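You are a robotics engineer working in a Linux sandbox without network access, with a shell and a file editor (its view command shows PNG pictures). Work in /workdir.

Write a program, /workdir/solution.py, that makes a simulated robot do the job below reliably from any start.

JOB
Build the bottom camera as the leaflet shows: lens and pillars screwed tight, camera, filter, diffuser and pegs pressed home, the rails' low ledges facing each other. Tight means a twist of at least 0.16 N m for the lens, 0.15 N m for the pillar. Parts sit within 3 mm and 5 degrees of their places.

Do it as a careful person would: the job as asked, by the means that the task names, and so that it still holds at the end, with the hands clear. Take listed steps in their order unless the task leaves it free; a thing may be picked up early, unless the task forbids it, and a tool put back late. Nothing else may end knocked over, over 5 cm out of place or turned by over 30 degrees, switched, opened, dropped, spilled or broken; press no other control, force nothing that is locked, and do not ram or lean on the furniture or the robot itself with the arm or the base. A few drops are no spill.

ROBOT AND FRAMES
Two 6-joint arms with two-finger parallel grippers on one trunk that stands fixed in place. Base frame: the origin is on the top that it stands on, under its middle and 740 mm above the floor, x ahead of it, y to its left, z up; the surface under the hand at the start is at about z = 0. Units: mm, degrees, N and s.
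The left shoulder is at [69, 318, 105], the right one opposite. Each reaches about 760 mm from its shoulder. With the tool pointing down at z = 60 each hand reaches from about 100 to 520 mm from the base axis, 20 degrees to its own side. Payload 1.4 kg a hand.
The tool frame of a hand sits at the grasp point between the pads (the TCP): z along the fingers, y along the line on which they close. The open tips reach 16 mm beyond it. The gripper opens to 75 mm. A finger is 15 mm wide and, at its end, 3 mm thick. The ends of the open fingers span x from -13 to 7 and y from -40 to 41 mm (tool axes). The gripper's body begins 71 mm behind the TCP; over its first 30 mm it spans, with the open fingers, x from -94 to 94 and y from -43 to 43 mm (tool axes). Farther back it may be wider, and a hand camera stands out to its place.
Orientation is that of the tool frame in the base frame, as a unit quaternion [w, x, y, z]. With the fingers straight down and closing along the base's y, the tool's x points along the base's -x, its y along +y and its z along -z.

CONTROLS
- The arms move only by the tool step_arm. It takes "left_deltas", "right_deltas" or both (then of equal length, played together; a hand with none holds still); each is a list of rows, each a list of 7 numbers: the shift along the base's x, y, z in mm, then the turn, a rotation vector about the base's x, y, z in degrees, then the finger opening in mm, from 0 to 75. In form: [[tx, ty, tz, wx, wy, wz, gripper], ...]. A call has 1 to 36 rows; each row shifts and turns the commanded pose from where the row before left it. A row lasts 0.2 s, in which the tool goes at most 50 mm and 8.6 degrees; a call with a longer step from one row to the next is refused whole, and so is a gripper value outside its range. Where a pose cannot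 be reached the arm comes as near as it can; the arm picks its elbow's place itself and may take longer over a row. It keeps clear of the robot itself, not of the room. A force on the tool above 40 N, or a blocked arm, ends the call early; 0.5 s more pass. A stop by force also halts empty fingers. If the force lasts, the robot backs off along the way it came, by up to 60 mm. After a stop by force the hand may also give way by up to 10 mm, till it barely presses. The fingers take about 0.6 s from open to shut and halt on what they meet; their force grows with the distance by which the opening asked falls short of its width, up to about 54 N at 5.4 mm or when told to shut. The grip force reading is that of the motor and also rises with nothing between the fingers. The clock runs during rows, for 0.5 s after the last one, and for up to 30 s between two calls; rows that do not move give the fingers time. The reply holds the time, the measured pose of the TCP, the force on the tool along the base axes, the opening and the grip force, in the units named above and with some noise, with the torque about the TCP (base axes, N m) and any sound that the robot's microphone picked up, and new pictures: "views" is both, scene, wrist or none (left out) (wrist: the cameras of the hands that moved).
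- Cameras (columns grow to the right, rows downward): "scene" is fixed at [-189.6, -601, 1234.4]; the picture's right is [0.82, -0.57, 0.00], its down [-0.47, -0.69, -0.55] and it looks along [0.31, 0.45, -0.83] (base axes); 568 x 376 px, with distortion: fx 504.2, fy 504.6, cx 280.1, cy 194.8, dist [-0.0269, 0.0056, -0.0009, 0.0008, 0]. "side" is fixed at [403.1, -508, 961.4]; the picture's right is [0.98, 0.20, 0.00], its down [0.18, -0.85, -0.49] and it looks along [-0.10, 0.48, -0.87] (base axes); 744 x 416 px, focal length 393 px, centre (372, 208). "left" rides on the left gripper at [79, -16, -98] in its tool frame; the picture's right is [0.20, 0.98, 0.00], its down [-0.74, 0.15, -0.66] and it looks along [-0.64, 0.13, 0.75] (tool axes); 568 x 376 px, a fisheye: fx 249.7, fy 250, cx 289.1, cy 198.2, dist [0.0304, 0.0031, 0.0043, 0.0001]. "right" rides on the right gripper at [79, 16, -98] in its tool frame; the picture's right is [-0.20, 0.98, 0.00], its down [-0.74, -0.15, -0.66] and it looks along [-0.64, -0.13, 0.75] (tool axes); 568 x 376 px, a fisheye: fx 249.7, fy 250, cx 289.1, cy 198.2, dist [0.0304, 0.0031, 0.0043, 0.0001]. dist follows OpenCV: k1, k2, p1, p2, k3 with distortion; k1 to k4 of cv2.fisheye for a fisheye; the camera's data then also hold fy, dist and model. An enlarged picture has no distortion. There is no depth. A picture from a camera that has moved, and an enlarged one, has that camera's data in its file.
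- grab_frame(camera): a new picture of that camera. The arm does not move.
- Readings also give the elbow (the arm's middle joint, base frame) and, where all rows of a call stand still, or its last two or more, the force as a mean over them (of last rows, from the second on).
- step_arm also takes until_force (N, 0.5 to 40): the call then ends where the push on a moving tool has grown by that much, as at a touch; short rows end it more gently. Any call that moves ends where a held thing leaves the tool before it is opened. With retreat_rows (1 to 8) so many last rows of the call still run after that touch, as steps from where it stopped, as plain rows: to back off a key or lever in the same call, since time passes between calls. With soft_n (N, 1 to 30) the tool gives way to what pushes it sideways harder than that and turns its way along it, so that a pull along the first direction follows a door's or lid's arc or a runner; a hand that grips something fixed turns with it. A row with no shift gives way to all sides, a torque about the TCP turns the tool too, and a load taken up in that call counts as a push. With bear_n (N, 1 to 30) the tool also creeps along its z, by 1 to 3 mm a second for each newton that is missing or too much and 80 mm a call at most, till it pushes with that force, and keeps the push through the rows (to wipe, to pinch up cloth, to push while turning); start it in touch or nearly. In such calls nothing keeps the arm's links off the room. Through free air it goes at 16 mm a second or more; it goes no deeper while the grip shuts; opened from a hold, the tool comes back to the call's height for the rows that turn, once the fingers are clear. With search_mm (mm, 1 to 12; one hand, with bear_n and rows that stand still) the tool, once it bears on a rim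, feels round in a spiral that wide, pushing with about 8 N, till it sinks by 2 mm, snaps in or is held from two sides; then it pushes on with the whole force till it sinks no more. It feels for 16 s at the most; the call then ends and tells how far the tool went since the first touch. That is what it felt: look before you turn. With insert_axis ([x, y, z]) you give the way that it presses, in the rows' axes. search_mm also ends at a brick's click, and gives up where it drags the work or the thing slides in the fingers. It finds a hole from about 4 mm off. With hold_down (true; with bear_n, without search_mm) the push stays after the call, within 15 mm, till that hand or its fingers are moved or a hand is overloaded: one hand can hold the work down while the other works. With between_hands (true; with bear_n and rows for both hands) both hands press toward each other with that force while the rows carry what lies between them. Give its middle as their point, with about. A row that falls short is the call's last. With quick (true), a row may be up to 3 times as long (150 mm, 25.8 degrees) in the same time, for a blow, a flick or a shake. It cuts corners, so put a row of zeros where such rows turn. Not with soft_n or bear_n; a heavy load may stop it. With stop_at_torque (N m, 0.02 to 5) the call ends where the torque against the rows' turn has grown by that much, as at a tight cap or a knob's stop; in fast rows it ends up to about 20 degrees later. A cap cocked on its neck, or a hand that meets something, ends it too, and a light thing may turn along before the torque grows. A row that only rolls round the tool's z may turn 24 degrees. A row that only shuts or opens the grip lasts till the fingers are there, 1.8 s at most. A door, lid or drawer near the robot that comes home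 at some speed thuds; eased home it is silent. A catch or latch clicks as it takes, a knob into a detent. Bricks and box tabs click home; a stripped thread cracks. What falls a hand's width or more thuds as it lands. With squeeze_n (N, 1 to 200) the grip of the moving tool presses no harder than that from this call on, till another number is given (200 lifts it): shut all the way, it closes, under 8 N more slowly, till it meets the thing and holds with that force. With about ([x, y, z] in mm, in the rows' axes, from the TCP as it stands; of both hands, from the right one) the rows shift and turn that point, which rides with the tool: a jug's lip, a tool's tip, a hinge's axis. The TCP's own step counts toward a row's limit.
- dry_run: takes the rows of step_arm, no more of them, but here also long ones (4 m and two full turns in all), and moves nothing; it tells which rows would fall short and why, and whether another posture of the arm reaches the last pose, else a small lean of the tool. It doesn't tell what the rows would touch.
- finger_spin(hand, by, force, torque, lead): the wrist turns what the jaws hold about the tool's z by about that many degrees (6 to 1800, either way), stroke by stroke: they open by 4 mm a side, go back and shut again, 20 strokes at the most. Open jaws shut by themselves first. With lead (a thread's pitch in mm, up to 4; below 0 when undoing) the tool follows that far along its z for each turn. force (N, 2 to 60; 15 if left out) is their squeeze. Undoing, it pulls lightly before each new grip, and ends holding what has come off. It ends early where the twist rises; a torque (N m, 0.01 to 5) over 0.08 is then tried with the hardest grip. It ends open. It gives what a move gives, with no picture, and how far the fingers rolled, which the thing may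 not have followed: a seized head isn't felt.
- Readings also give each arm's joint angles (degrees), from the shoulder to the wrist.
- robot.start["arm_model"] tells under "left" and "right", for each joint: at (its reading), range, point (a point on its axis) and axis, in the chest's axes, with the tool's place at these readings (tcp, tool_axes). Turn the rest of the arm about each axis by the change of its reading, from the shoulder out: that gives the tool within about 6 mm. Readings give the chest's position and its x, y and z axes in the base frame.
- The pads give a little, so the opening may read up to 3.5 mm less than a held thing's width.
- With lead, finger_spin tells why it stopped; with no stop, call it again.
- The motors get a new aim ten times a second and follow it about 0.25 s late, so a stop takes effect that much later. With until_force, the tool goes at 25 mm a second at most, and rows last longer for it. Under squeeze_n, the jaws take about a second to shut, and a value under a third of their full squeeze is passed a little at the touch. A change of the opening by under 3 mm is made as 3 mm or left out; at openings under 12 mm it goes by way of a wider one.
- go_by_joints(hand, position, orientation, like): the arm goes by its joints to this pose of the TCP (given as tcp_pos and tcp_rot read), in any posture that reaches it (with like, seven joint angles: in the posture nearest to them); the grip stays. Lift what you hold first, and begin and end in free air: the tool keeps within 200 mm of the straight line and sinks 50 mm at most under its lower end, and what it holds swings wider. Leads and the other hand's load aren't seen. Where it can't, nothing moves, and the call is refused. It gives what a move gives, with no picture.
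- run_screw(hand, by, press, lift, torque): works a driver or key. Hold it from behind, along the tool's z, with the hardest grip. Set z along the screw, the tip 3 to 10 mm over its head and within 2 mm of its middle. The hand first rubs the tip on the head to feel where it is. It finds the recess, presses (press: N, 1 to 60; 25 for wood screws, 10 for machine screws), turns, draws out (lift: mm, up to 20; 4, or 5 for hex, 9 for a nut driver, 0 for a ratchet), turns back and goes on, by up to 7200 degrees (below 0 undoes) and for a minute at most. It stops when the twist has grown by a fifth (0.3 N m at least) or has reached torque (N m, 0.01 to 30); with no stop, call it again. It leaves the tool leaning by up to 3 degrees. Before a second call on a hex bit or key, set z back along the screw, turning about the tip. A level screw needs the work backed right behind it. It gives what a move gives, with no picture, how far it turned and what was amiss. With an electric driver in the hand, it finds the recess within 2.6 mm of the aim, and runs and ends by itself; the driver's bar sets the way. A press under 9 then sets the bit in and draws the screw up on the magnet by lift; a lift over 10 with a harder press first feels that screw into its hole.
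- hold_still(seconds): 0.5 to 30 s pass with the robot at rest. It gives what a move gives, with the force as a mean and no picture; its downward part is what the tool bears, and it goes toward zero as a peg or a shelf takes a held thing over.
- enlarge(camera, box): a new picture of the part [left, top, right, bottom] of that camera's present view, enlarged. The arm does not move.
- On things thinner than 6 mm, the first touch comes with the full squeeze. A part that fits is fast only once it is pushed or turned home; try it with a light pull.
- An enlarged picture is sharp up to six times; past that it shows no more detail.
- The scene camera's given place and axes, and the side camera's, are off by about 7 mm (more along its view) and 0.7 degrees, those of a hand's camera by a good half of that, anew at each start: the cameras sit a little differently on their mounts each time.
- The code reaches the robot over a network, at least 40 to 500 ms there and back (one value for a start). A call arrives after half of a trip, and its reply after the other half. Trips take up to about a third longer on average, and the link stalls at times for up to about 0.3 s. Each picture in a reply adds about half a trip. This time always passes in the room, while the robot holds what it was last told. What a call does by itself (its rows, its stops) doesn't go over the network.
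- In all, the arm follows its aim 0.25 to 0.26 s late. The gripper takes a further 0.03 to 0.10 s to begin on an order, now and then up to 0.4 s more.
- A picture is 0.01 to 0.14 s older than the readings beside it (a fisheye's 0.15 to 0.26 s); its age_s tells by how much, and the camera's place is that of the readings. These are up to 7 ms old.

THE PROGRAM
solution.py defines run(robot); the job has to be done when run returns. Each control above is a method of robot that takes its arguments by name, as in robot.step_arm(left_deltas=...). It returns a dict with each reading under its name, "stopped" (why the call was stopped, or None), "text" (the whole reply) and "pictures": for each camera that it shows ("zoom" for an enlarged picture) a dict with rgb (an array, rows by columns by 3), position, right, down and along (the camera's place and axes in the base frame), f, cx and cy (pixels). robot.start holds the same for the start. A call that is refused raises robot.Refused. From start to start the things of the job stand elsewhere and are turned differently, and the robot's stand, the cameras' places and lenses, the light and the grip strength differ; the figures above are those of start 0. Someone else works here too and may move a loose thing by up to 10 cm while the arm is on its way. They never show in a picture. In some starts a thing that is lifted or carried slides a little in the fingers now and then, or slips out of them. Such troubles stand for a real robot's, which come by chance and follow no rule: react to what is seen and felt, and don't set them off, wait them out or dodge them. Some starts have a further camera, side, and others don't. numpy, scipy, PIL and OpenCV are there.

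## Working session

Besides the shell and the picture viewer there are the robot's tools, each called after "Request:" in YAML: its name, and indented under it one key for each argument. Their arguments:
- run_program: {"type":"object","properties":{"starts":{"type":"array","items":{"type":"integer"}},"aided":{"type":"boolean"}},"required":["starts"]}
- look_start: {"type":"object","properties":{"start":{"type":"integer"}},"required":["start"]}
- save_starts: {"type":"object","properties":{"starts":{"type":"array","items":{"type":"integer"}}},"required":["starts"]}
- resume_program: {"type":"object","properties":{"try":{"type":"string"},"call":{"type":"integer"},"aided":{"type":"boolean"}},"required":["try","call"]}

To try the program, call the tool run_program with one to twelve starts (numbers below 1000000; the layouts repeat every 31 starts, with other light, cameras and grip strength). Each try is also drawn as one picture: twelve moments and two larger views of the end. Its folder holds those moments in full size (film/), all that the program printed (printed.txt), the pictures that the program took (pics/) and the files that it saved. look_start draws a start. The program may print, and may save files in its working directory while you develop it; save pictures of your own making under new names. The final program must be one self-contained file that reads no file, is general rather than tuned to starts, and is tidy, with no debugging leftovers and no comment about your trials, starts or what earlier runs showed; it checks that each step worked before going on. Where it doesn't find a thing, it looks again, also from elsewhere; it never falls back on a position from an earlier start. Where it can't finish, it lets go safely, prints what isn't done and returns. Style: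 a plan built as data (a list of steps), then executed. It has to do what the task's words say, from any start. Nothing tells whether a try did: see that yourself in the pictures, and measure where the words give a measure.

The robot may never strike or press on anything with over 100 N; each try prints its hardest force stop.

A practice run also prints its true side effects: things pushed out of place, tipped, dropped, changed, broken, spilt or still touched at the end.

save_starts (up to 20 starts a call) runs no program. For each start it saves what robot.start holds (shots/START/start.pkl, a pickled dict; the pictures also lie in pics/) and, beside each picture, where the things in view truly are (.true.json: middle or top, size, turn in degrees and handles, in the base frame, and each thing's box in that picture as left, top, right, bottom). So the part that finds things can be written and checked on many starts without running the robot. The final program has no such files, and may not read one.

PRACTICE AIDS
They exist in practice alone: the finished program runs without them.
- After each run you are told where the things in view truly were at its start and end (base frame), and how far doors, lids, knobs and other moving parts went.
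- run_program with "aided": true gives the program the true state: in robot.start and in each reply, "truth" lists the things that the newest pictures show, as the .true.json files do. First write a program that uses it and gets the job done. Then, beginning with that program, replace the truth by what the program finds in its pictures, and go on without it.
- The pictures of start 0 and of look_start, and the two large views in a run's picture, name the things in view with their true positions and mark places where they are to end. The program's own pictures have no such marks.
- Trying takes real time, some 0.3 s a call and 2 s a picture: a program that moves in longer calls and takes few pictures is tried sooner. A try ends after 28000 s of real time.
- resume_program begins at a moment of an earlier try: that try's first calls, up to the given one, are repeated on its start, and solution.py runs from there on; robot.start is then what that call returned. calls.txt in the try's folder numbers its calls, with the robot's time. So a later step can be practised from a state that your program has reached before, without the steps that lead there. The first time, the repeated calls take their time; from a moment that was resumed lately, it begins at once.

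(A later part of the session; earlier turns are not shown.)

Request:
run_program:
  starts: [25,26,27,28,29,30,100,101,102,104,105,106]

```text
start 25: the program ran to its end; ended at 2863 s after 1523 calls; force stops 1, the hardest at 40 N; side effects: none; picture: runs/043_start25/film.png
truly, at the start (base frame, mm): camera base middle [174.0, 32.0, 13.0], turned -158.0 degrees; carrier plate middle [265.0, -324.0, 22.0], turned -176.0 degrees; ring light middle [250.0, -580.0, 14.0], turned -20.0 degrees; board rail middle [430.0, -11.0, 8.0], turned 142.0 degrees; board rail middle [462.0, -246.0, 8.0], turned -116.0 degrees; camera middle [305.0, 330.0, 23.0], turned -169.0 degrees; lens middle [368.0, 318.0, 17.0], turned -80.0 degrees; lens filter middle [169.0, 212.0, 6.0], turned 3.0 degrees; pillar middle [126.0, -151.0, 13.0], turned 155.0 degrees; pillar middle [262.0, 206.0, 13.0], turned 161.0 degrees; pillar middle [346.0, 116.0, 13.0], turned 54.0 degrees; pillar middle [627.0, 190.0, 13.0], turned 71.0 degrees; diffuser ring middle [521.0, -529.0, 8.0], turned 100.0 degrees; brass peg middle [450.0, 298.0, 40.0], turned -90.0 degrees; brass peg middle [450.0, 248.0, 40.0], turned -90.0 degrees; brass peg middle [450.0, 198.0, 40.0], turned -90.0 degrees
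truly, at the end (base frame, mm): camera base middle [174.0, 32.0, 13.0], turned -158.0 degrees; carrier plate middle [174.0, 31.0, 102.0], turned -158.0 degrees; ring light middle [173.0, 31.0, 113.0], turned 71.0 degrees; board rail middle [183.0, 4.0, 157.0], turned -158.0 degrees; board rail middle [163.0, 57.0, 157.0], turned 22.0 degrees; camera middle [174.0, 32.0, 37.0], turned 111.0 degrees; lens middle [174.0, 32.0, 79.0], turned -139.0 degrees; lens filter middle [174.0, 32.0, 101.0], turned -49.0 degrees; pillar middle [220.0, 109.0, 61.0], turned -150.0 degrees; pillar middle [87.0, 55.0, 61.0], turned 55.0 degrees; pillar middle [127.0, -45.0, 61.0], turned -122.0 degrees; pillar middle [261.0, 8.0, 61.0], turned -77.0 degrees; diffuser ring middle [173.0, 31.0, 130.0], turned -173.0 degrees; brass peg middle [223.0, 81.0, 125.0], turned -141.0 degrees; brass peg middle [243.0, 29.0, 125.0], turned -175.0 degrees; brass peg middle [124.0, -19.0, 125.0], turned 138.0 degrees
pillar: the pillar is not where it was
pillar: the hand doesn't get to where it is sent
pillar: the arm was stopped: stopped in row 12 (left hand): the force on the tool passed its limit at 40 N (the readings are from after the stop); the commanded pose is now the measured one
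peg: the peg has slid in the fingers

start 26: the program ran to its end; ended at 2739 s after 1305 calls; force stops 0; side effects: none; picture: runs/043_start26/film.png
truly, at the start (base frame, mm): camera base middle [326.0, 184.0, 13.0], turned -88.0 degrees; carrier plate middle [271.0, -148.0, 22.0], turned -42.0 degrees; ring light middle [190.0, -366.0, 14.0], turned -101.0 degrees; board rail middle [421.0, 10.0, 8.0], turned 10.0 degrees; board rail middle [569.0, -96.0, 8.0], turned -159.0 degrees; camera middle [206.0, 24.0, 23.0], turned -27.0 degrees; lens middle [214.0, 196.0, 17.0], turned -175.0 degrees; lens filter middle [258.0, 482.0, 6.0], turned 141.0 degrees; pillar middle [460.0, 558.0, 13.0], turned 148.0 degrees; pillar middle [338.0, 354.0, 13.0], turned 137.0 degrees; pillar middle [373.0, 462.0, 13.0], turned -52.0 degrees; pillar middle [208.0, 350.0, 13.0], turned -38.0 degrees; diffuser ring middle [329.0, -416.0, 8.0], turned 133.0 degrees; brass peg middle [446.0, 416.0, 40.0], turned -81.0 degrees; brass peg middle [454.0, 367.0, 40.0], turned -81.0 degrees; brass peg middle [461.0, 317.0, 40.0], turned -81.0 degrees
truly, at the end (base frame, mm): camera base middle [326.0, 184.0, 13.0], turned -88.0 degrees; carrier plate middle [326.0, 185.0, 102.0], turned -88.0 degrees; ring light middle [326.0, 185.0, 113.0], turned 50.0 degrees; board rail middle [354.0, 187.0, 157.0], turned -89.0 degrees; board rail middle [299.0, 183.0, 158.0], turned 91.0 degrees; camera middle [326.0, 184.0, 37.0], turned 1.0 degrees; lens middle [326.0, 184.0, 79.0], turned 25.0 degrees; lens filter middle [326.0, 184.0, 101.0], turned 74.0 degrees; pillar middle [275.0, 111.0, 61.0], turned 135.0 degrees; pillar middle [378.0, 258.0, 61.0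], turned 163.0 degrees; pillar middle [270.0, 255.0, 61.0], turned 157.0 degrees; pillar middle [383.0, 114.0, 61.0], turned 145.0 degrees; diffuser ring middle [326.0, 185.0, 130.0], turned -57.0 degrees; brass peg middle [301.0, 119.0, 125.0], turned -128.0 degrees; brass peg middle [297.0, 248.0, 125.0], turned -118.0 degrees; brass peg middle [356.0, 122.0, 125.0], turned -88.0 degrees
pillar: the arm was stopped: stopped in row 5 (left hand): the held thing left the tool; the commanded pose is now the measured one
diffuser: the arm was stopped: stopped in row 6 (left hand): the held thing left the tool; the commanded pose is now the measured one
peg: the peg has slid in the fingers

start 27: the program ran to its end; ended at 3480 s after 1555 calls; force stops 2, the hardest at 40 N; side effects: none; picture: runs/043_start27/film.png
truly, at the start (base frame, mm): camera base middle [323.0, -50.0, 13.0], turned -90.0 degrees; carrier plate middle [245.0, -256.0, 22.0], turned -107.0 degrees; ring light middle [155.0, -478.0, 14.0], turned -17.0 degrees; board rail middle [568.0, 228.0, 8.0], turned 161.0 degrees; board rail middle [440.0, -130.0, 8.0], turned 93.0 degrees; camera middle [224.0, 334.0, 23.0], turned -124.0 degrees; lens middle [472.0, 33.0, 17.0], turned -115.0 degrees; lens filter middle [512.0, 372.0, 6.0], turned 50.0 degrees; pillar middle [202.0, 43.0, 13.0], turned -92.0 degrees; pillar middle [389.0, 417.0, 13.0], turned 160.0 degrees; pillar middle [109.0, 66.0, 13.0], turned -85.0 degrees; pillar middle [297.0, 128.0, 13.0], turned -148.0 degrees; diffuser ring middle [448.0, -457.0, 8.0], turned -122.0 degrees; brass peg middle [416.0, 325.0, 40.0], turned -90.0 degrees; brass peg middle [416.0, 275.0, 40.0], turned -90.0 degrees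; brass peg middle [416.0, 225.0, 40.0], turned -90.0 degrees
truly, at the end (base frame, mm): camera base middle [323.0, -50.0, 13.0], turned -90.0 degrees; carrier plate middle [323.0, -50.0, 102.0], turned -90.0 degrees; ring light middle [322.0, -50.0, 113.0], turned 81.0 degrees; board rail middle [350.0, -50.0, 157.0], turned -90.0 degrees; board rail middle [291.0, -51.0, 158.0], turned 90.0 degrees; camera middle [323.0, -50.0, 37.0], turned 179.0 degrees; lens middle [323.0, -50.0, 79.0], turned -30.0 degrees; pillar middle [269.0, -122.0, 61.0], turned -75.0 degrees; pillar middle [269.0, 22.0, 61.0], turned 165.0 degrees; pillar middle [377.0, -122.0, 61.0], turned -61.0 degrees; pillar middle [377.0, 22.0, 61.0], turned 35.0 degrees; diffuser ring middle [322.0, -50.0, 130.0], turned -50.0 degrees; brass peg middle [351.0, -114.0, 125.0], turned -149.0 degrees; brass peg middle [298.0, -115.0, 125.0], turned -163.0 degrees; brass peg middle [293.0, 13.0, 125.0], turned -120.0 degrees; brass peg middle [350.0, 14.0, 125.0], turned -90.0 degrees
diffuser: the diffuser is not where it was
rail: the arm was stopped: stopped in row 8 (left hand): the force on the tool passed its limit at 40 N (the readings are from after the stop); the commanded pose is now the measured one
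rail: the rail doesn't go into its seat
rail: the rail doesn't sit in its place
rail: the rail doesn't sit in its place

start 28: the program ran to its end; ended at 2697 s after 1322 calls; force stops 0; side effects: none; picture: runs/043_start28/film.png
truly, at the start (base frame, mm): camera base middle [322.0, -159.0, 13.0], turned -107.0 degrees; carrier plate middle [532.0, -524.0, 8.0], turned 12.0 degrees; ring light middle [124.0, -666.0, 14.0], turned -180.0 degrees; board rail middle [273.0, 27.0, 8.0], turned 10.0 degrees; board rail middle [484.0, -311.0, 8.0], turned 94.0 degrees; camera middle [194.0, 267.0, 23.0], turned -123.0 degrees; lens middle [89.0, -122.0, 17.0], turned -171.0 degrees; lens filter middle [295.0, 100.0, 6.0], turned 73.0 degrees; pillar middle [123.0, 62.0, 13.0], turned 147.0 degrees; pillar middle [172.0, 170.0, 13.0], turned -12.0 degrees; pillar middle [400.0, 177.0, 13.0], turned 79.0 degrees; pillar middle [367.0, 363.0, 13.0], turned 90.0 degrees; diffuser ring middle [400.0, -593.0, 8.0], turned -1.0 degrees; brass peg middle [480.0, 202.0, 40.0], turned -96.0 degrees; brass peg middle [475.0, 153.0, 40.0], turned -96.0 degrees; brass peg middle [470.0, 103.0, 40.0], turned -96.0 degrees
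truly, at the end (base frame, mm): camera base middle [322.0, -160.0, 13.0], turned -107.0 degrees; carrier plate middle [322.0, -160.0, 102.0], turned 73.0 degrees; ring light middle [323.0, -160.0, 113.0], turned -35.0 degrees; board rail middle [348.0, -168.0, 157.0], turned -107.0 degrees; board rail middle [296.0, -151.0, 157.0], turned 73.0 degrees; camera middle [322.0, -160.0, 37.0], turned 163.0 degrees; lens middle [322.0, -160.0, 79.0], turned -74.0 degrees; lens filter middle [322.0, -160.0, 101.0], turned 49.0 degrees; pillar middle [250.0, -213.0, 61.0], turned 86.0 degrees; pillar middle [395.0, -107.0, 61.0], turned -22.0 degrees; pillar middle [292.0, -75.0, 61.0], turned 115.0 degrees; pillar middle [353.0, -245.0, 61.0], turned 18.0 degrees; diffuser ring middle [323.0, -160.0, 130.0], turned 68.0 degrees; brass peg middle [330.0, -229.0, 125.0], turned 161.0 degrees; brass peg middle [276.0, -213.0, 125.0], turned -63.0 degrees; brass peg middle [315.0, -91.0, 125.0], turned -138.0 degrees
camera: the camera is not where it was
camera: no free path
peg: the arm was stopped: short by 5.0 mm and 1.0 degrees
peg: the arm was stopped: short by 4.0 mm and 1.0 degrees
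peg: the peg doesn't sit in its place

start 29: the program ran to its end; ended at 3009 s after 1274 calls; force stops 0; side effects: none; picture: runs/043_start29/film.png
truly, at the start (base frame, mm): camera base middle [313.0, -116.0, 13.0], turned -21.0 degrees; carrier plate middle [352.0, -425.0, 22.0], turned -117.0 degrees; ring light middle [306.0, -651.0, 14.0], turned 167.0 degrees; board rail middle [489.0, -83.0, 8.0], turned -90.0 degrees; board rail middle [451.0, -272.0, 8.0], turned 96.0 degrees; camera middle [119.0, -146.0, 23.0], turned 72.0 degrees; lens middle [120.0, 36.0, 17.0], turned -39.0 degrees; lens filter middle [277.0, 40.0, 6.0], turned -167.0 degrees; pillar middle [297.0, 285.0, 13.0], turned -118.0 degrees; pillar middle [119.0, 198.0, 13.0], turned 102.0 degrees; pillar middle [541.0, 120.0, 13.0], turned -29.0 degrees; pillar middle [235.0, 180.0, 13.0], turned -120.0 degrees; diffuser ring middle [471.0, -495.0, 8.0], turned 169.0 degrees; brass peg middle [429.0, 186.0, 40.0], turned -90.0 degrees; brass peg middle [429.0, 136.0, 40.0], turned -90.0 degrees; brass peg middle [429.0, 86.0, 40.0], turned -90.0 degrees
truly, at the end (base frame, mm): camera base middle [313.0, -116.0, 13.0], turned -22.0 degrees; carrier plate middle [313.0, -116.0, 102.0], turned -22.0 degrees; ring light middle [313.0, -116.0, 113.0], turned -130.0 degrees; board rail middle [303.0, -145.0, 158.0], turned 159.0 degrees; board rail middle [324.0, -90.0, 157.0], turned -22.0 degrees; camera middle [313.0, -116.0, 37.0], turned 67.0 degrees; lens middle [313.0, -116.0, 79.0], turned 139.0 degrees; lens filter middle [313.0, -116.0, 101.0], turned 173.0 degrees; pillar middle [360.0, -193.0, 61.0], turned 39.0 degrees; pillar middle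 [266.0, -39.0, 61.0], turned -58.0 degrees; pillar middle [226.0, -139.0, 61.0], turned -70.0 degrees; pillar middle [400.0, -92.0, 61.0], turned 69.0 degrees; diffuser ring middle [313.0, -116.0, 130.0], turned -140.0 degrees; brass peg middle [383.0, -113.0, 125.0], turned -126.0 degrees; brass peg middle [246.0, -115.0, 126.0], turned -162.0 degrees; brass peg middle [362.0, -166.0, 125.0], turned -81.0 degrees
peg: the peg has slid in the fingers
peg: the peg has slid in the fingers
peg: the arm was stopped: stopped in row 10 (left hand): the arm was blocked; the commanded pose is now the measured one
peg: the peg has slid in the fingers
rail: the rail has slid in the fingers

start 30: the program ran to its end; ended at 2892 s after 1452 calls; force stops 0; side effects: none; picture: runs/043_start30/film.png
truly, at the start (base frame, mm): camera base middle [237.0, -81.0, 13.0], turned -175.0 degrees; carrier plate middle [248.0, -320.0, 22.0], turned -16.0 degrees; ring light middle [451.0, -348.0, 14.0], turned 165.0 degrees; board rail middle [436.0, -125.0, 8.0], turned 84.0 degrees; board rail middle [319.0, 30.0, 8.0], turned 2.0 degrees; camera middle [239.0, 185.0, 23.0], turned 17.0 degrees; lens middle [101.0, 127.0, 17.0], turned -155.0 degrees; lens filter middle [356.0, 375.0, 6.0], turned -109.0 degrees; pillar middle [215.0, 318.0, 13.0], turned -156.0 degrees; pillar middle [290.0, 460.0, 13.0], turned -151.0 degrees; pillar middle [423.0, 99.0, 13.0], turned -163.0 degrees; pillar middle [346.0, 273.0, 13.0], turned 120.0 degrees; diffuser ring middle [528.0, -556.0, 8.0], turned -63.0 degrees; brass peg middle [470.0, 331.0, 40.0], turned -94.0 degrees; brass peg middle [466.0, 281.0, 40.0], turned -94.0 degrees; brass peg middle [462.0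, 231.0, 40.0], turned -94.0 degrees
truly, at the end (base frame, mm): camera base middle [236.0, -80.0, 13.0], turned -176.0 degrees; carrier plate middle [236.0, -81.0, 102.0], turned 4.0 degrees; ring light middle [235.0, -81.0, 113.0], turned -176.0 degrees; board rail middle [234.0, -53.0, 157.0], turned 4.0 degrees; board rail middle [237.0, -108.0, 157.0], turned -176.0 degrees; camera middle [236.0, -80.0, 36.0], turned -86.0 degrees; lens middle [236.0, -80.0, 79.0], turned 126.0 degrees; lens filter middle [236.0, -80.0, 101.0], turned 165.0 degrees; pillar middle [160.0, -32.0, 61.0], turned -157.0 degrees; pillar middle [304.0, -21.0, 61.0], turned 68.0 degrees; pillar middle [312.0, -128.0, 61.0], turned -70.0 degrees; pillar middle [168.0, -139.0, 61.0], turned -16.0 degrees; diffuser ring middle [235.0, -81.0, 130.0], turned -48.0 degrees; brass peg middle [170.0, -57.0, 125.0], turned 154.0 degrees; brass peg middle [298.0, -48.0, 125.0], turned -146.0 degrees; brass peg middle [174.0, -113.0, 125.0], turned -150.0 degrees
pillar: the pillar has slid in the fingers
pillar: the arm was stopped: stopped in row 36 (left hand): the held thing left the tool; the commanded pose is now the measured one
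pillar: the arm was stopped: stopped in row 6 (left hand): the held thing left the tool; the commanded pose is now the measured one
pillar: the pillar doesn't sit in its place
plate: the plate has slid in the fingers

start 100: the program ran to its end; ended at 5992 s after 3390 calls; force stops 0; side effects: none; picture: runs/043_start100/film.png
truly, at the start (base frame, mm): camera base middle [336.0, 86.0, 13.0], turned -177.0 degrees; carrier plate middle [291.0, -90.0, 22.0], turned -168.0 degrees; ring light middle [301.0, -282.0, 14.0], turned -160.0 degrees; board rail middle [392.0, 307.0, 8.0], turned -103.0 degrees; board rail middle [509.0, 98.0, 8.0], turned -102.0 degrees; camera middle [147.0, 212.0, 23.0], turned 100.0 degrees; lens middle [464.0, 222.0, 17.0], turned -141.0 degrees; lens filter middle [311.0, 351.0, 6.0], turned -71.0 degrees; pillar middle [285.0, 447.0, 13.0], turned 74.0 degrees; pillar middle [304.0, 243.0, 13.0], turned -175.0 degrees; pillar middle [443.0, 578.0, 13.0], turned -105.0 degrees; pillar middle [130.0, 489.0, 13.0], turned -25.0 degrees; diffuser ring middle [512.0, -311.0, 8.0], turned -138.0 degrees; brass peg middle [479.0, 472.0, 40.0], turned -96.0 degrees; brass peg middle [474.0, 422.0, 40.0], turned -96.0 degrees; brass peg middle [469.0, 372.0, 40.0], turned -96.0 degrees
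truly, at the end (base frame, mm): camera base middle [336.0, 86.0, 13.0], turned -177.0 degrees; carrier plate middle [337.0, 86.0, 102.0], turned -176.0 degrees; ring light middle [336.0, 86.0, 113.0], turned -109.0 degrees; board rail middle [338.0, 58.0, 157.0], turned -177.0 degrees; board rail middle [179.0, 114.0, 8.0], turned 70.0 degrees; camera middle [336.0, 86.0, 37.0], turned 94.0 degrees; lens middle [336.0, 86.0, 79.0], turned 41.0 degrees; lens filter middle [336.0, 86.0, 101.0], turned -116.0 degrees; pillar middle [411.0, 37.0, 61.0], turned 160.0 degrees; pillar middle [405.0, 144.0, 61.0], turned -88.0 degrees; pillar middle [261.0, 136.0, 61.0], turned 78.0 degrees; pillar middle [267.0, 28.0, 61.0], turned 138.0 degrees; diffuser ring middle [336.0, 86.0, 130.0], turned -89.0 degrees; brass peg middle [402.0, 119.0, 125.0], turned -151.0 degrees; brass peg middle [402.0, 62.0, 125.0], turned -45.0 degrees; brass peg middle [273.0, 111.0, 125.0], turned -124.0 degrees
peg: the arm was stopped: stopped in row 5 (left hand): the held thing left the tool; the commanded pose is now the measured one
rail: the rail is not where it was
rail: the rail is not between the fingers
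rail: the rail has slid in the fingers
rail: the rail has slid in the fingers
rail: the rail has slid in the fingers
rail: the rail has slid in the fingers
rail: the rail has slid in the fingers
rail: the rail has slid in the fingers
rail: the rail doesn't sit in its place
rail: the rail is not between the fingers
rail: the rail is not where it was
rail: the rail has slid in the fingers
rail: the rail has slid in the fingers
rail: the rail doesn't sit in its place
rail: the rail has slid in the fingers
rail: the rail doesn't go into its seat
rail: the rail has slid in the fingers
rail: the rail has slid in the fingers
rail: the rail doesn't go into its seat
rail: the rail doesn't go into its seat
rail: the rail doesn't go into its seat
rail: the rail doesn't go into its seat
rail: the rail doesn't go into its seat
rail: the place is out of reach
rail: the rail doesn't go into its seat
rail: the hand doesn't get to where it is sent
Stopped: giving up on the rail. Not mounted: rail

start 101: the program ran to its end; ended at 2877 s after 1264 calls; force stops 1, the hardest at 40 N; side effects: none; picture: runs/043_start101/film.png
truly, at the start (base frame, mm): camera base middle [299.0, -149.0, 13.0], turned -92.0 degrees; carrier plate middle [247.0, -382.0, 22.0], turned 57.0 degrees; ring light middle [249.0, -566.0, 14.0], turned -165.0 degrees; board rail middle [326.0, -14.0, 8.0], turned 174.0 degrees; board rail middle [405.0, -358.0, 8.0], turned 93.0 degrees; camera middle [87.0, 91.0, 23.0], turned 118.0 degrees; lens middle [201.0, 172.0, 17.0], turned 11.0 degrees; lens filter middle [449.0, -74.0, 6.0], turned -113.0 degrees; pillar middle [328.0, 359.0, 13.0], turned -96.0 degrees; pillar middle [554.0, 243.0, 13.0], turned 9.0 degrees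; pillar middle [350.0, 170.0, 13.0], turned -48.0 degrees; pillar middle [608.0, 142.0, 13.0], turned -141.0 degrees; diffuser ring middle [537.0, -471.0, 8.0], turned 82.0 degrees; brass peg middle [443.0, 206.0, 40.0], turned -90.0 degrees; brass peg middle [443.0, 156.0, 40.0], turned -90.0 degrees; brass peg middle [443.0, 106.0, 40.0], turned -90.0 degrees
truly, at the end (base frame, mm): camera base middle [299.0, -149.0, 13.0], turned -92.0 degrees; carrier plate middle [299.0, -149.0, 102.0], turned 87.0 degrees; ring light middle [299.0, -149.0, 113.0], turned -76.0 degrees; board rail middle [271.0, -147.0, 157.0], turned 88.0 degrees; board rail middle [328.0, -149.0, 157.0], turned -93.0 degrees; camera middle [299.0, -149.0, 37.0], turned -92.0 degrees; lens middle [299.0, -149.0, 79.0], turned -9.0 degrees; lens filter middle [299.0, -149.0, 101.0], turned -123.0 degrees; pillar middle [350.0, -223.0, 61.0], turned 26.0 degrees; pillar middle [248.0, -75.0, 61.0], turned 151.0 degrees; pillar middle [242.0, -219.0, 61.0], turned -179.0 degrees; pillar middle [356.0, -79.0, 61.0], turned -115.0 degrees; diffuser ring middle [299.0, -149.0, 130.0], turned 124.0 degrees; brass peg middle [324.0, -214.0, 125.0], turned -49.0 degrees; brass peg middle [268.0, -212.0, 125.0], turned -122.0 degrees; brass peg middle [274.0, -83.0, 125.0], turned -122.0 degrees
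pillar: the arm was stopped: stopped in row 6 (left hand): the force on the tool passed its limit at 40 N (the readings are from after the stop); the commanded pose is now the measured one
peg: the arm was stopped: short by 5.0 mm and 1.0 degrees
peg: the peg doesn't go into its seat

start 102: the program ran to its end; ended at 4937 s after 2654 calls; force stops 0; side effects: none; picture: runs/043_start102/film.png
truly, at the start (base frame, mm): camera base middle [239.0, -211.0, 13.0], turned 179.0 degrees; carrier plate middle [227.0, -416.0, 22.0], turned -86.0 degrees; ring light middle [349.0, -655.0, 14.0], turned 95.0 degrees; board rail middle [493.0, -68.0, 8.0], turned -90.0 degrees; board rail middle [425.0, -267.0, 8.0], turned -25.0 degrees; camera middle [190.0, 38.0, 23.0], turned 97.0 degrees; lens middle [406.0, -103.0, 17.0], turned 97.0 degrees; lens filter middle [81.0, 96.0, 6.0], turned -169.0 degrees; pillar middle [325.0, 16.0, 13.0], turned -148.0 degrees; pillar middle [317.0, 192.0, 13.0], turned 41.0 degrees; pillar middle [172.0, 249.0, 13.0], turned -126.0 degrees; pillar middle [530.0, 129.0, 13.0], turned -83.0 degrees; diffuser ring middle [393.0, -421.0, 8.0], turned 24.0 degrees; brass peg middle [438.0, 205.0, 40.0], turned -90.0 degrees; brass peg middle [438.0, 155.0, 40.0], turned -90.0 degrees; brass peg middle [438.0, 105.0, 40.0], turned -90.0 degrees
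truly, at the end (base frame, mm): camera base middle [239.0, -210.0, 13.0], turned 179.0 degrees; carrier plate middle [239.0, -211.0, 102.0], turned -1.0 degrees; ring light middle [240.0, -211.0, 113.0], turned 168.0 degrees; board rail middle [366.0, -349.0, 8.0], turned -178.0 degrees; board rail middle [240.0, -183.0, 157.0], turned -1.0 degrees; camera middle [239.0, -210.0, 37.0], turned 89.0 degrees; lens middle [239.0, -210.0, 79.0], turned -152.0 degrees; lens filter middle [239.0, -210.0, 102.0], turned 74.0 degrees; pillar middle [310.0, -266.0, 61.0], turned 169.0 degrees; pillar middle [313.0, -158.0, 61.0], turned 89.0 degrees; pillar middle [169.0, -155.0, 61.0], turned 140.0 degrees; pillar middle [166.0, -263.0, 61.0], turned 170.0 degrees; diffuser ring middle [240.0, -211.0, 130.0], turned 64.0 degrees; brass peg middle [304.0, -184.0, 125.0], turned 161.0 degrees; brass peg middle [371.0, -232.0, 7.0], turned 117.0 degrees; brass peg middle [187.0, -203.0, 106.0], turned -17.0 degrees
filter: the filter has slid in the fingers
filter: the filter has slid in the fingers
filter: the filter has slid in the fingers
filter: the filter has slid in the fingers
filter: the filter has slid in the fingers
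filter: the arm was stopped: short by 4.0 mm and 1.0 degrees
peg: the arm was stopped: stopped in row 9 (left hand): the arm was blocked; the commanded pose is now the measured one
peg: the arm was stopped: stopped in row 10 (left hand): the arm was blocked; the commanded pose is now the measured one
peg: no free path
peg: no free path
peg: no free path
peg: the arm was stopped: stopped in row 9 (left hand): the arm was blocked; the commanded pose is now the measured one
rail: the arm was stopped: leant on something
rail: the rail has slid in the fingers
rail: the rail doesn't go into its seat
rail: the rail doesn't sit in its place
rail: the rail doesn't sit in its place
rail: the place is out of reach
rail: the place is out of reach
rail: the place is out of reach
rail: the place is out of reach
rail: the rail has slid in the fingers
rail: the rail doesn't sit in its place
rail: the rail doesn't go into its seat
rail: the rail doesn't go into its seat
rail: the rail doesn't go into its seat
rail: the rail doesn't sit in its place
rail: the rail doesn't go into its seat
Stopped: giving up on the rail. Not mounted: rail

start 104: the program ran to its end; ended at 2887 s after 1409 calls; force stops 1, the hardest at 40 N; side effects: none; picture: runs/043_start104/film.png
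truly, at the start (base frame, mm): camera base middle [400.0, -208.0, 13.0], turned -130.0 degrees; carrier plate middle [409.0, -508.0, 15.0], turned 35.0 degrees; ring light middle [676.0, -484.0, 14.0], turned -143.0 degrees; board rail middle [290.0, -358.0, 8.0], turned 145.0 degrees; board rail middle [518.0, -105.0, 8.0], turned -52.0 degrees; camera middle [336.0, -47.0, 23.0], turned -32.0 degrees; lens middle [6.0, -165.0, 17.0], turned 89.0 degrees; lens filter middle [184.0, -58.0, 6.0], turned -126.0 degrees; pillar middle [201.0, -116.0, 13.0], turned -134.0 degrees; pillar middle [102.0, 75.0, 13.0], turned 96.0 degrees; pillar middle [279.0, 152.0, 13.0], turned -151.0 degrees; pillar middle [256.0, 212.0, 13.0], turned 76.0 degrees; diffuser ring middle [714.0, -250.0, 8.0], turned -80.0 degrees; brass peg middle [165.0, 172.0, 40.0], turned -45.0 degrees; brass peg middle [200.0, 136.0, 40.0], turned -45.0 degrees; brass peg middle [235.0, 101.0, 40.0], turned -45.0 degrees
truly, at the end (base frame, mm): camera base middle [400.0, -208.0, 13.0], turned -129.0 degrees; carrier plate middle [400.0, -208.0, 102.0], turned 50.0 degrees; ring light middle [399.0, -208.0, 113.0], turned -106.0 degrees; board rail middle [421.0, -226.0, 157.0], turned -130.0 degrees; board rail middle [379.0, -191.0, 157.0], turned 50.0 degrees; camera middle [400.0, -208.0, 37.0], turned -40.0 degrees; lens middle [400.0, -208.0, 79.0], turned -163.0 degrees; lens filter middle [400.0, -208.0, 101.0], turned -163.0 degrees; pillar middle [396.0, -298.0, 61.0], turned -93.0 degrees; pillar middle [488.0, -186.0, 61.0], turned -154.0 degrees; pillar middle [313.0, -229.0, 61.0], turned -20.0 degrees; pillar middle [404.0, -118.0, 61.0], turned 113.0 degrees; diffuser ring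 middle [399.0, -208.0, 130.0], turned -63.0 degrees; brass peg middle [462.0, -176.0, 125.0], turned -145.0 degrees; brass peg middle [419.0, -141.0, 125.0], turned -85.0 degrees; brass peg middle [337.0, -240.0, 125.0], turned -25.0 degrees
pillar: the pillar is not where it was
rail: the arm was stopped: stopped in row 6 (right hand): the force on the tool passed its limit at 40 N (the readings are from after the stop); the commanded pose is now the measured one

start 105: the program ran to its end; ended at 3513 s after 1410 calls; force stops 1, the hardest at 40 N; side effects: none; picture: runs/043_start105/film.png
truly, at the start (base frame, mm): camera base middle [190.0, -51.0, 13.0], turned 175.0 degrees; carrier plate middle [391.0, -282.0, 22.0], turned 164.0 degrees; ring light middle [180.0, -474.0, 14.0], turned -125.0 degrees; board rail middle [340.0, 58.0, 8.0], turned 79.0 degrees; board rail middle [468.0, -140.0, 8.0], turned -81.0 degrees; camera middle [203.0, -214.0, 23.0], turned 125.0 degrees; lens middle [209.0, 88.0, 17.0], turned -65.0 degrees; lens filter middle [324.0, 295.0, 6.0], turned 101.0 degrees; pillar middle [559.0, 244.0, 13.0], turned -124.0 degrees; pillar middle [322.0, -155.0, 13.0], turned -7.0 degrees; pillar middle [205.0, 338.0, 13.0], turned -64.0 degrees; pillar middle [264.0, 182.0, 13.0], turned -18.0 degrees; diffuser ring middle [535.0, -452.0, 8.0], turned -45.0 degrees; brass peg middle [442.0, 265.0, 40.0], turned -87.0 degrees; brass peg middle [444.0, 215.0, 40.0], turned -87.0 degrees; brass peg middle [446.0, 165.0, 40.0], turned -87.0 degrees
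truly, at the end (base frame, mm): camera base middle [190.0, -51.0, 13.0], turned 175.0 degrees; carrier plate middle [190.0, -51.0, 102.0], turned 175.0 degrees; ring light middle [191.0, -51.0, 113.0], turned 41.0 degrees; board rail middle [187.0, -79.0, 157.0], turned 175.0 degrees; board rail middle [193.0, -24.0, 157.0], turned -5.0 degrees; camera middle [190.0, -52.0, 37.0], turned 174.0 degrees; lens middle [190.0, -52.0, 79.0], turned -99.0 degrees; lens filter middle [190.0, -52.0, 101.0], turned 39.0 degrees; pillar middle [123.0, 9.0, 61.0], turned -17.0 degrees; pillar middle [256.0, -112.0, 61.0], turned -152.0 degrees; pillar middle [113.0, -99.0, 61.0], turned 174.0 degrees; pillar middle [267.0, -4.0, 61.0], turned 40.0 degrees; diffuser ring middle [191.0, -51.0, 130.0], turned 45.0 degrees; brass peg middle [251.0, -85.0, 125.0], turned -158.0 degrees; brass peg middle [257.0, -30.0, 125.0], turned -145.0 degrees; brass peg middle [129.0, -17.0, 125.0], turned -144.0 degrees
lens: the lens is not where it was
plate: the plate has slid in the fingers

start 106: the program ran to its end; ended at 3065 s after 1479 calls; force stops 0; side effects: none; picture: runs/043_start106/film.png
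truly, at the start (base frame, mm): camera base middle [258.0, -215.0, 13.0], turned -63.0 degrees; carrier plate middle [132.0, -494.0, 17.0], turned 146.0 degrees; ring light middle [545.0, -564.0, 14.0], turned -89.0 degrees; board rail middle [411.0, -361.0, 8.0], turned 173.0 degrees; board rail middle [480.0, -155.0, 8.0], turned -92.0 degrees; camera middle [344.0, 251.0, 23.0], turned -26.0 degrees; lens middle [104.0, -4.0, 17.0], turned 163.0 degrees; lens filter middle [374.0, -46.0, 6.0], turned 172.0 degrees; pillar middle [422.0, -130.0, 13.0], turned -128.0 degrees; pillar middle [566.0, 42.0, 13.0], turned 133.0 degrees; pillar middle [376.0, 56.0, 13.0], turned -104.0 degrees; pillar middle [272.0, -31.0, 13.0], turned 13.0 degrees; diffuser ring middle [304.0, -680.0, 8.0], turned -171.0 degrees; brass peg middle [449.0, 115.0, 40.0], turned -88.0 degrees; brass peg middle [450.0, 65.0, 40.0], turned -88.0 degrees; brass peg middle [452.0, 15.0, 40.0], turned -88.0 degrees
truly, at the end (base frame, mm): camera base middle [258.0, -214.0, 13.0], turned -64.0 degrees; carrier plate middle [258.0, -214.0, 102.0], turned -63.0 degrees; ring light middle [258.0, -215.0, 113.0], turned -34.0 degrees; board rail middle [283.0, -202.0, 157.0], turned -63.0 degrees; board rail middle [233.0, -227.0, 157.0], turned 117.0 degrees; camera middle [258.0, -214.0, 37.0], turned -65.0 degrees; lens middle [258.0, -214.0, 79.0], turned -53.0 degrees; lens filter middle [258.0, -214.0, 101.0], turned 150.0 degrees; pillar middle [177.0, -174.0, 61.0], turned 144.0 degrees; pillar middle [274.0, -126.0, 61.0], turned 29.0 degrees; pillar middle [241.0, -303.0, 61.0], turned 116.0 degrees; pillar middle [338.0, -255.0, 61.0], turned 85.0 degrees; diffuser ring middle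 [258.0, -215.0, 130.0], turned -90.0 degrees; brass peg middle [312.0, -259.0, 125.0], turned -65.0 degrees; brass peg middle [262.0, -284.0, 125.0], turned -92.0 degrees; brass peg middle [204.0, -170.0, 125.0], turned -80.0 degrees
lens: the arm was stopped: stopped in row 6 (right hand): the held thing left the tool; the commanded pose is now the measured one
pillar: the arm was stopped: stopped in row 7 (right hand): the held thing left the tool; the commanded pose is now the measured one
pillar: the arm was stopped: stopped in row 6 (left hand): the held thing left the tool; the commanded pose is now the measured one
pillar: the pillar has slid in the fingers
peg: the arm was stopped: short by 6.0 mm and 1.0 degrees
```

```bash
cd /workdir/runs; for d in 043_start*; do echo $d $(stat -c %y $d/printed.txt | cut -c12-19) $(ls $d/pics | wc -l) $(tail -1 $d/calls.txt | cut -c1-80); done; ls 043_start100; head -5 043_start100/calls.txt | cut -c1-300; ls -la --time-style=full-iso 043_start100/pics | tail -3
```

```text
043_start100 02:47:15 2548 3390 5992.1 s step_arm
043_start101 00:47:03 922 1264 2876.7 s step_arm
043_start102 01:53:29 1840 2654 4937.3 s step_arm
043_start104 00:53:33 1062 1409 2887.3 s step_arm
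043_start105 00:41:29 1020 1410 3513.0 s step_arm
043_start106 00:49:33 1076 1479 3065.1 s step_arm
043_start25 00:43:16 1012 1523 2862.6 s step_arm
043_start26 00:42:34 956 1305 2738.6 s step_arm
043_start27 01:14:26 1168 1555 3479.8 s step_arm
043_start28 00:40:22 950 1322 2697.2 s step_arm
043_start29 00:58:34 914 1274 3008.8 s step_arm
043_start30 00:43:35 1092 1452 2892.1 s step_arm
calls.txt
film
film.png
pics
printed.txt
solution.py
1 1.4 s go_by_joints
2 2.6 s step_arm
3 2.6 s enlarge
4 4.2 s step_arm
5 4.3 s enlarge
-rw-r--r-- 1 agent agent 458157 1970-01-01 00:00:00.000000000 +0000 988_zoom.png
-rw-r--r-- 1 agent agent    195 1970-01-01 00:00:00.000000000 +0000 991_zoom.json
-rw-r--r-- 1 agent agent 454942 1970-01-01 00:00:00.000000000 +0000 991_zoom.png
```

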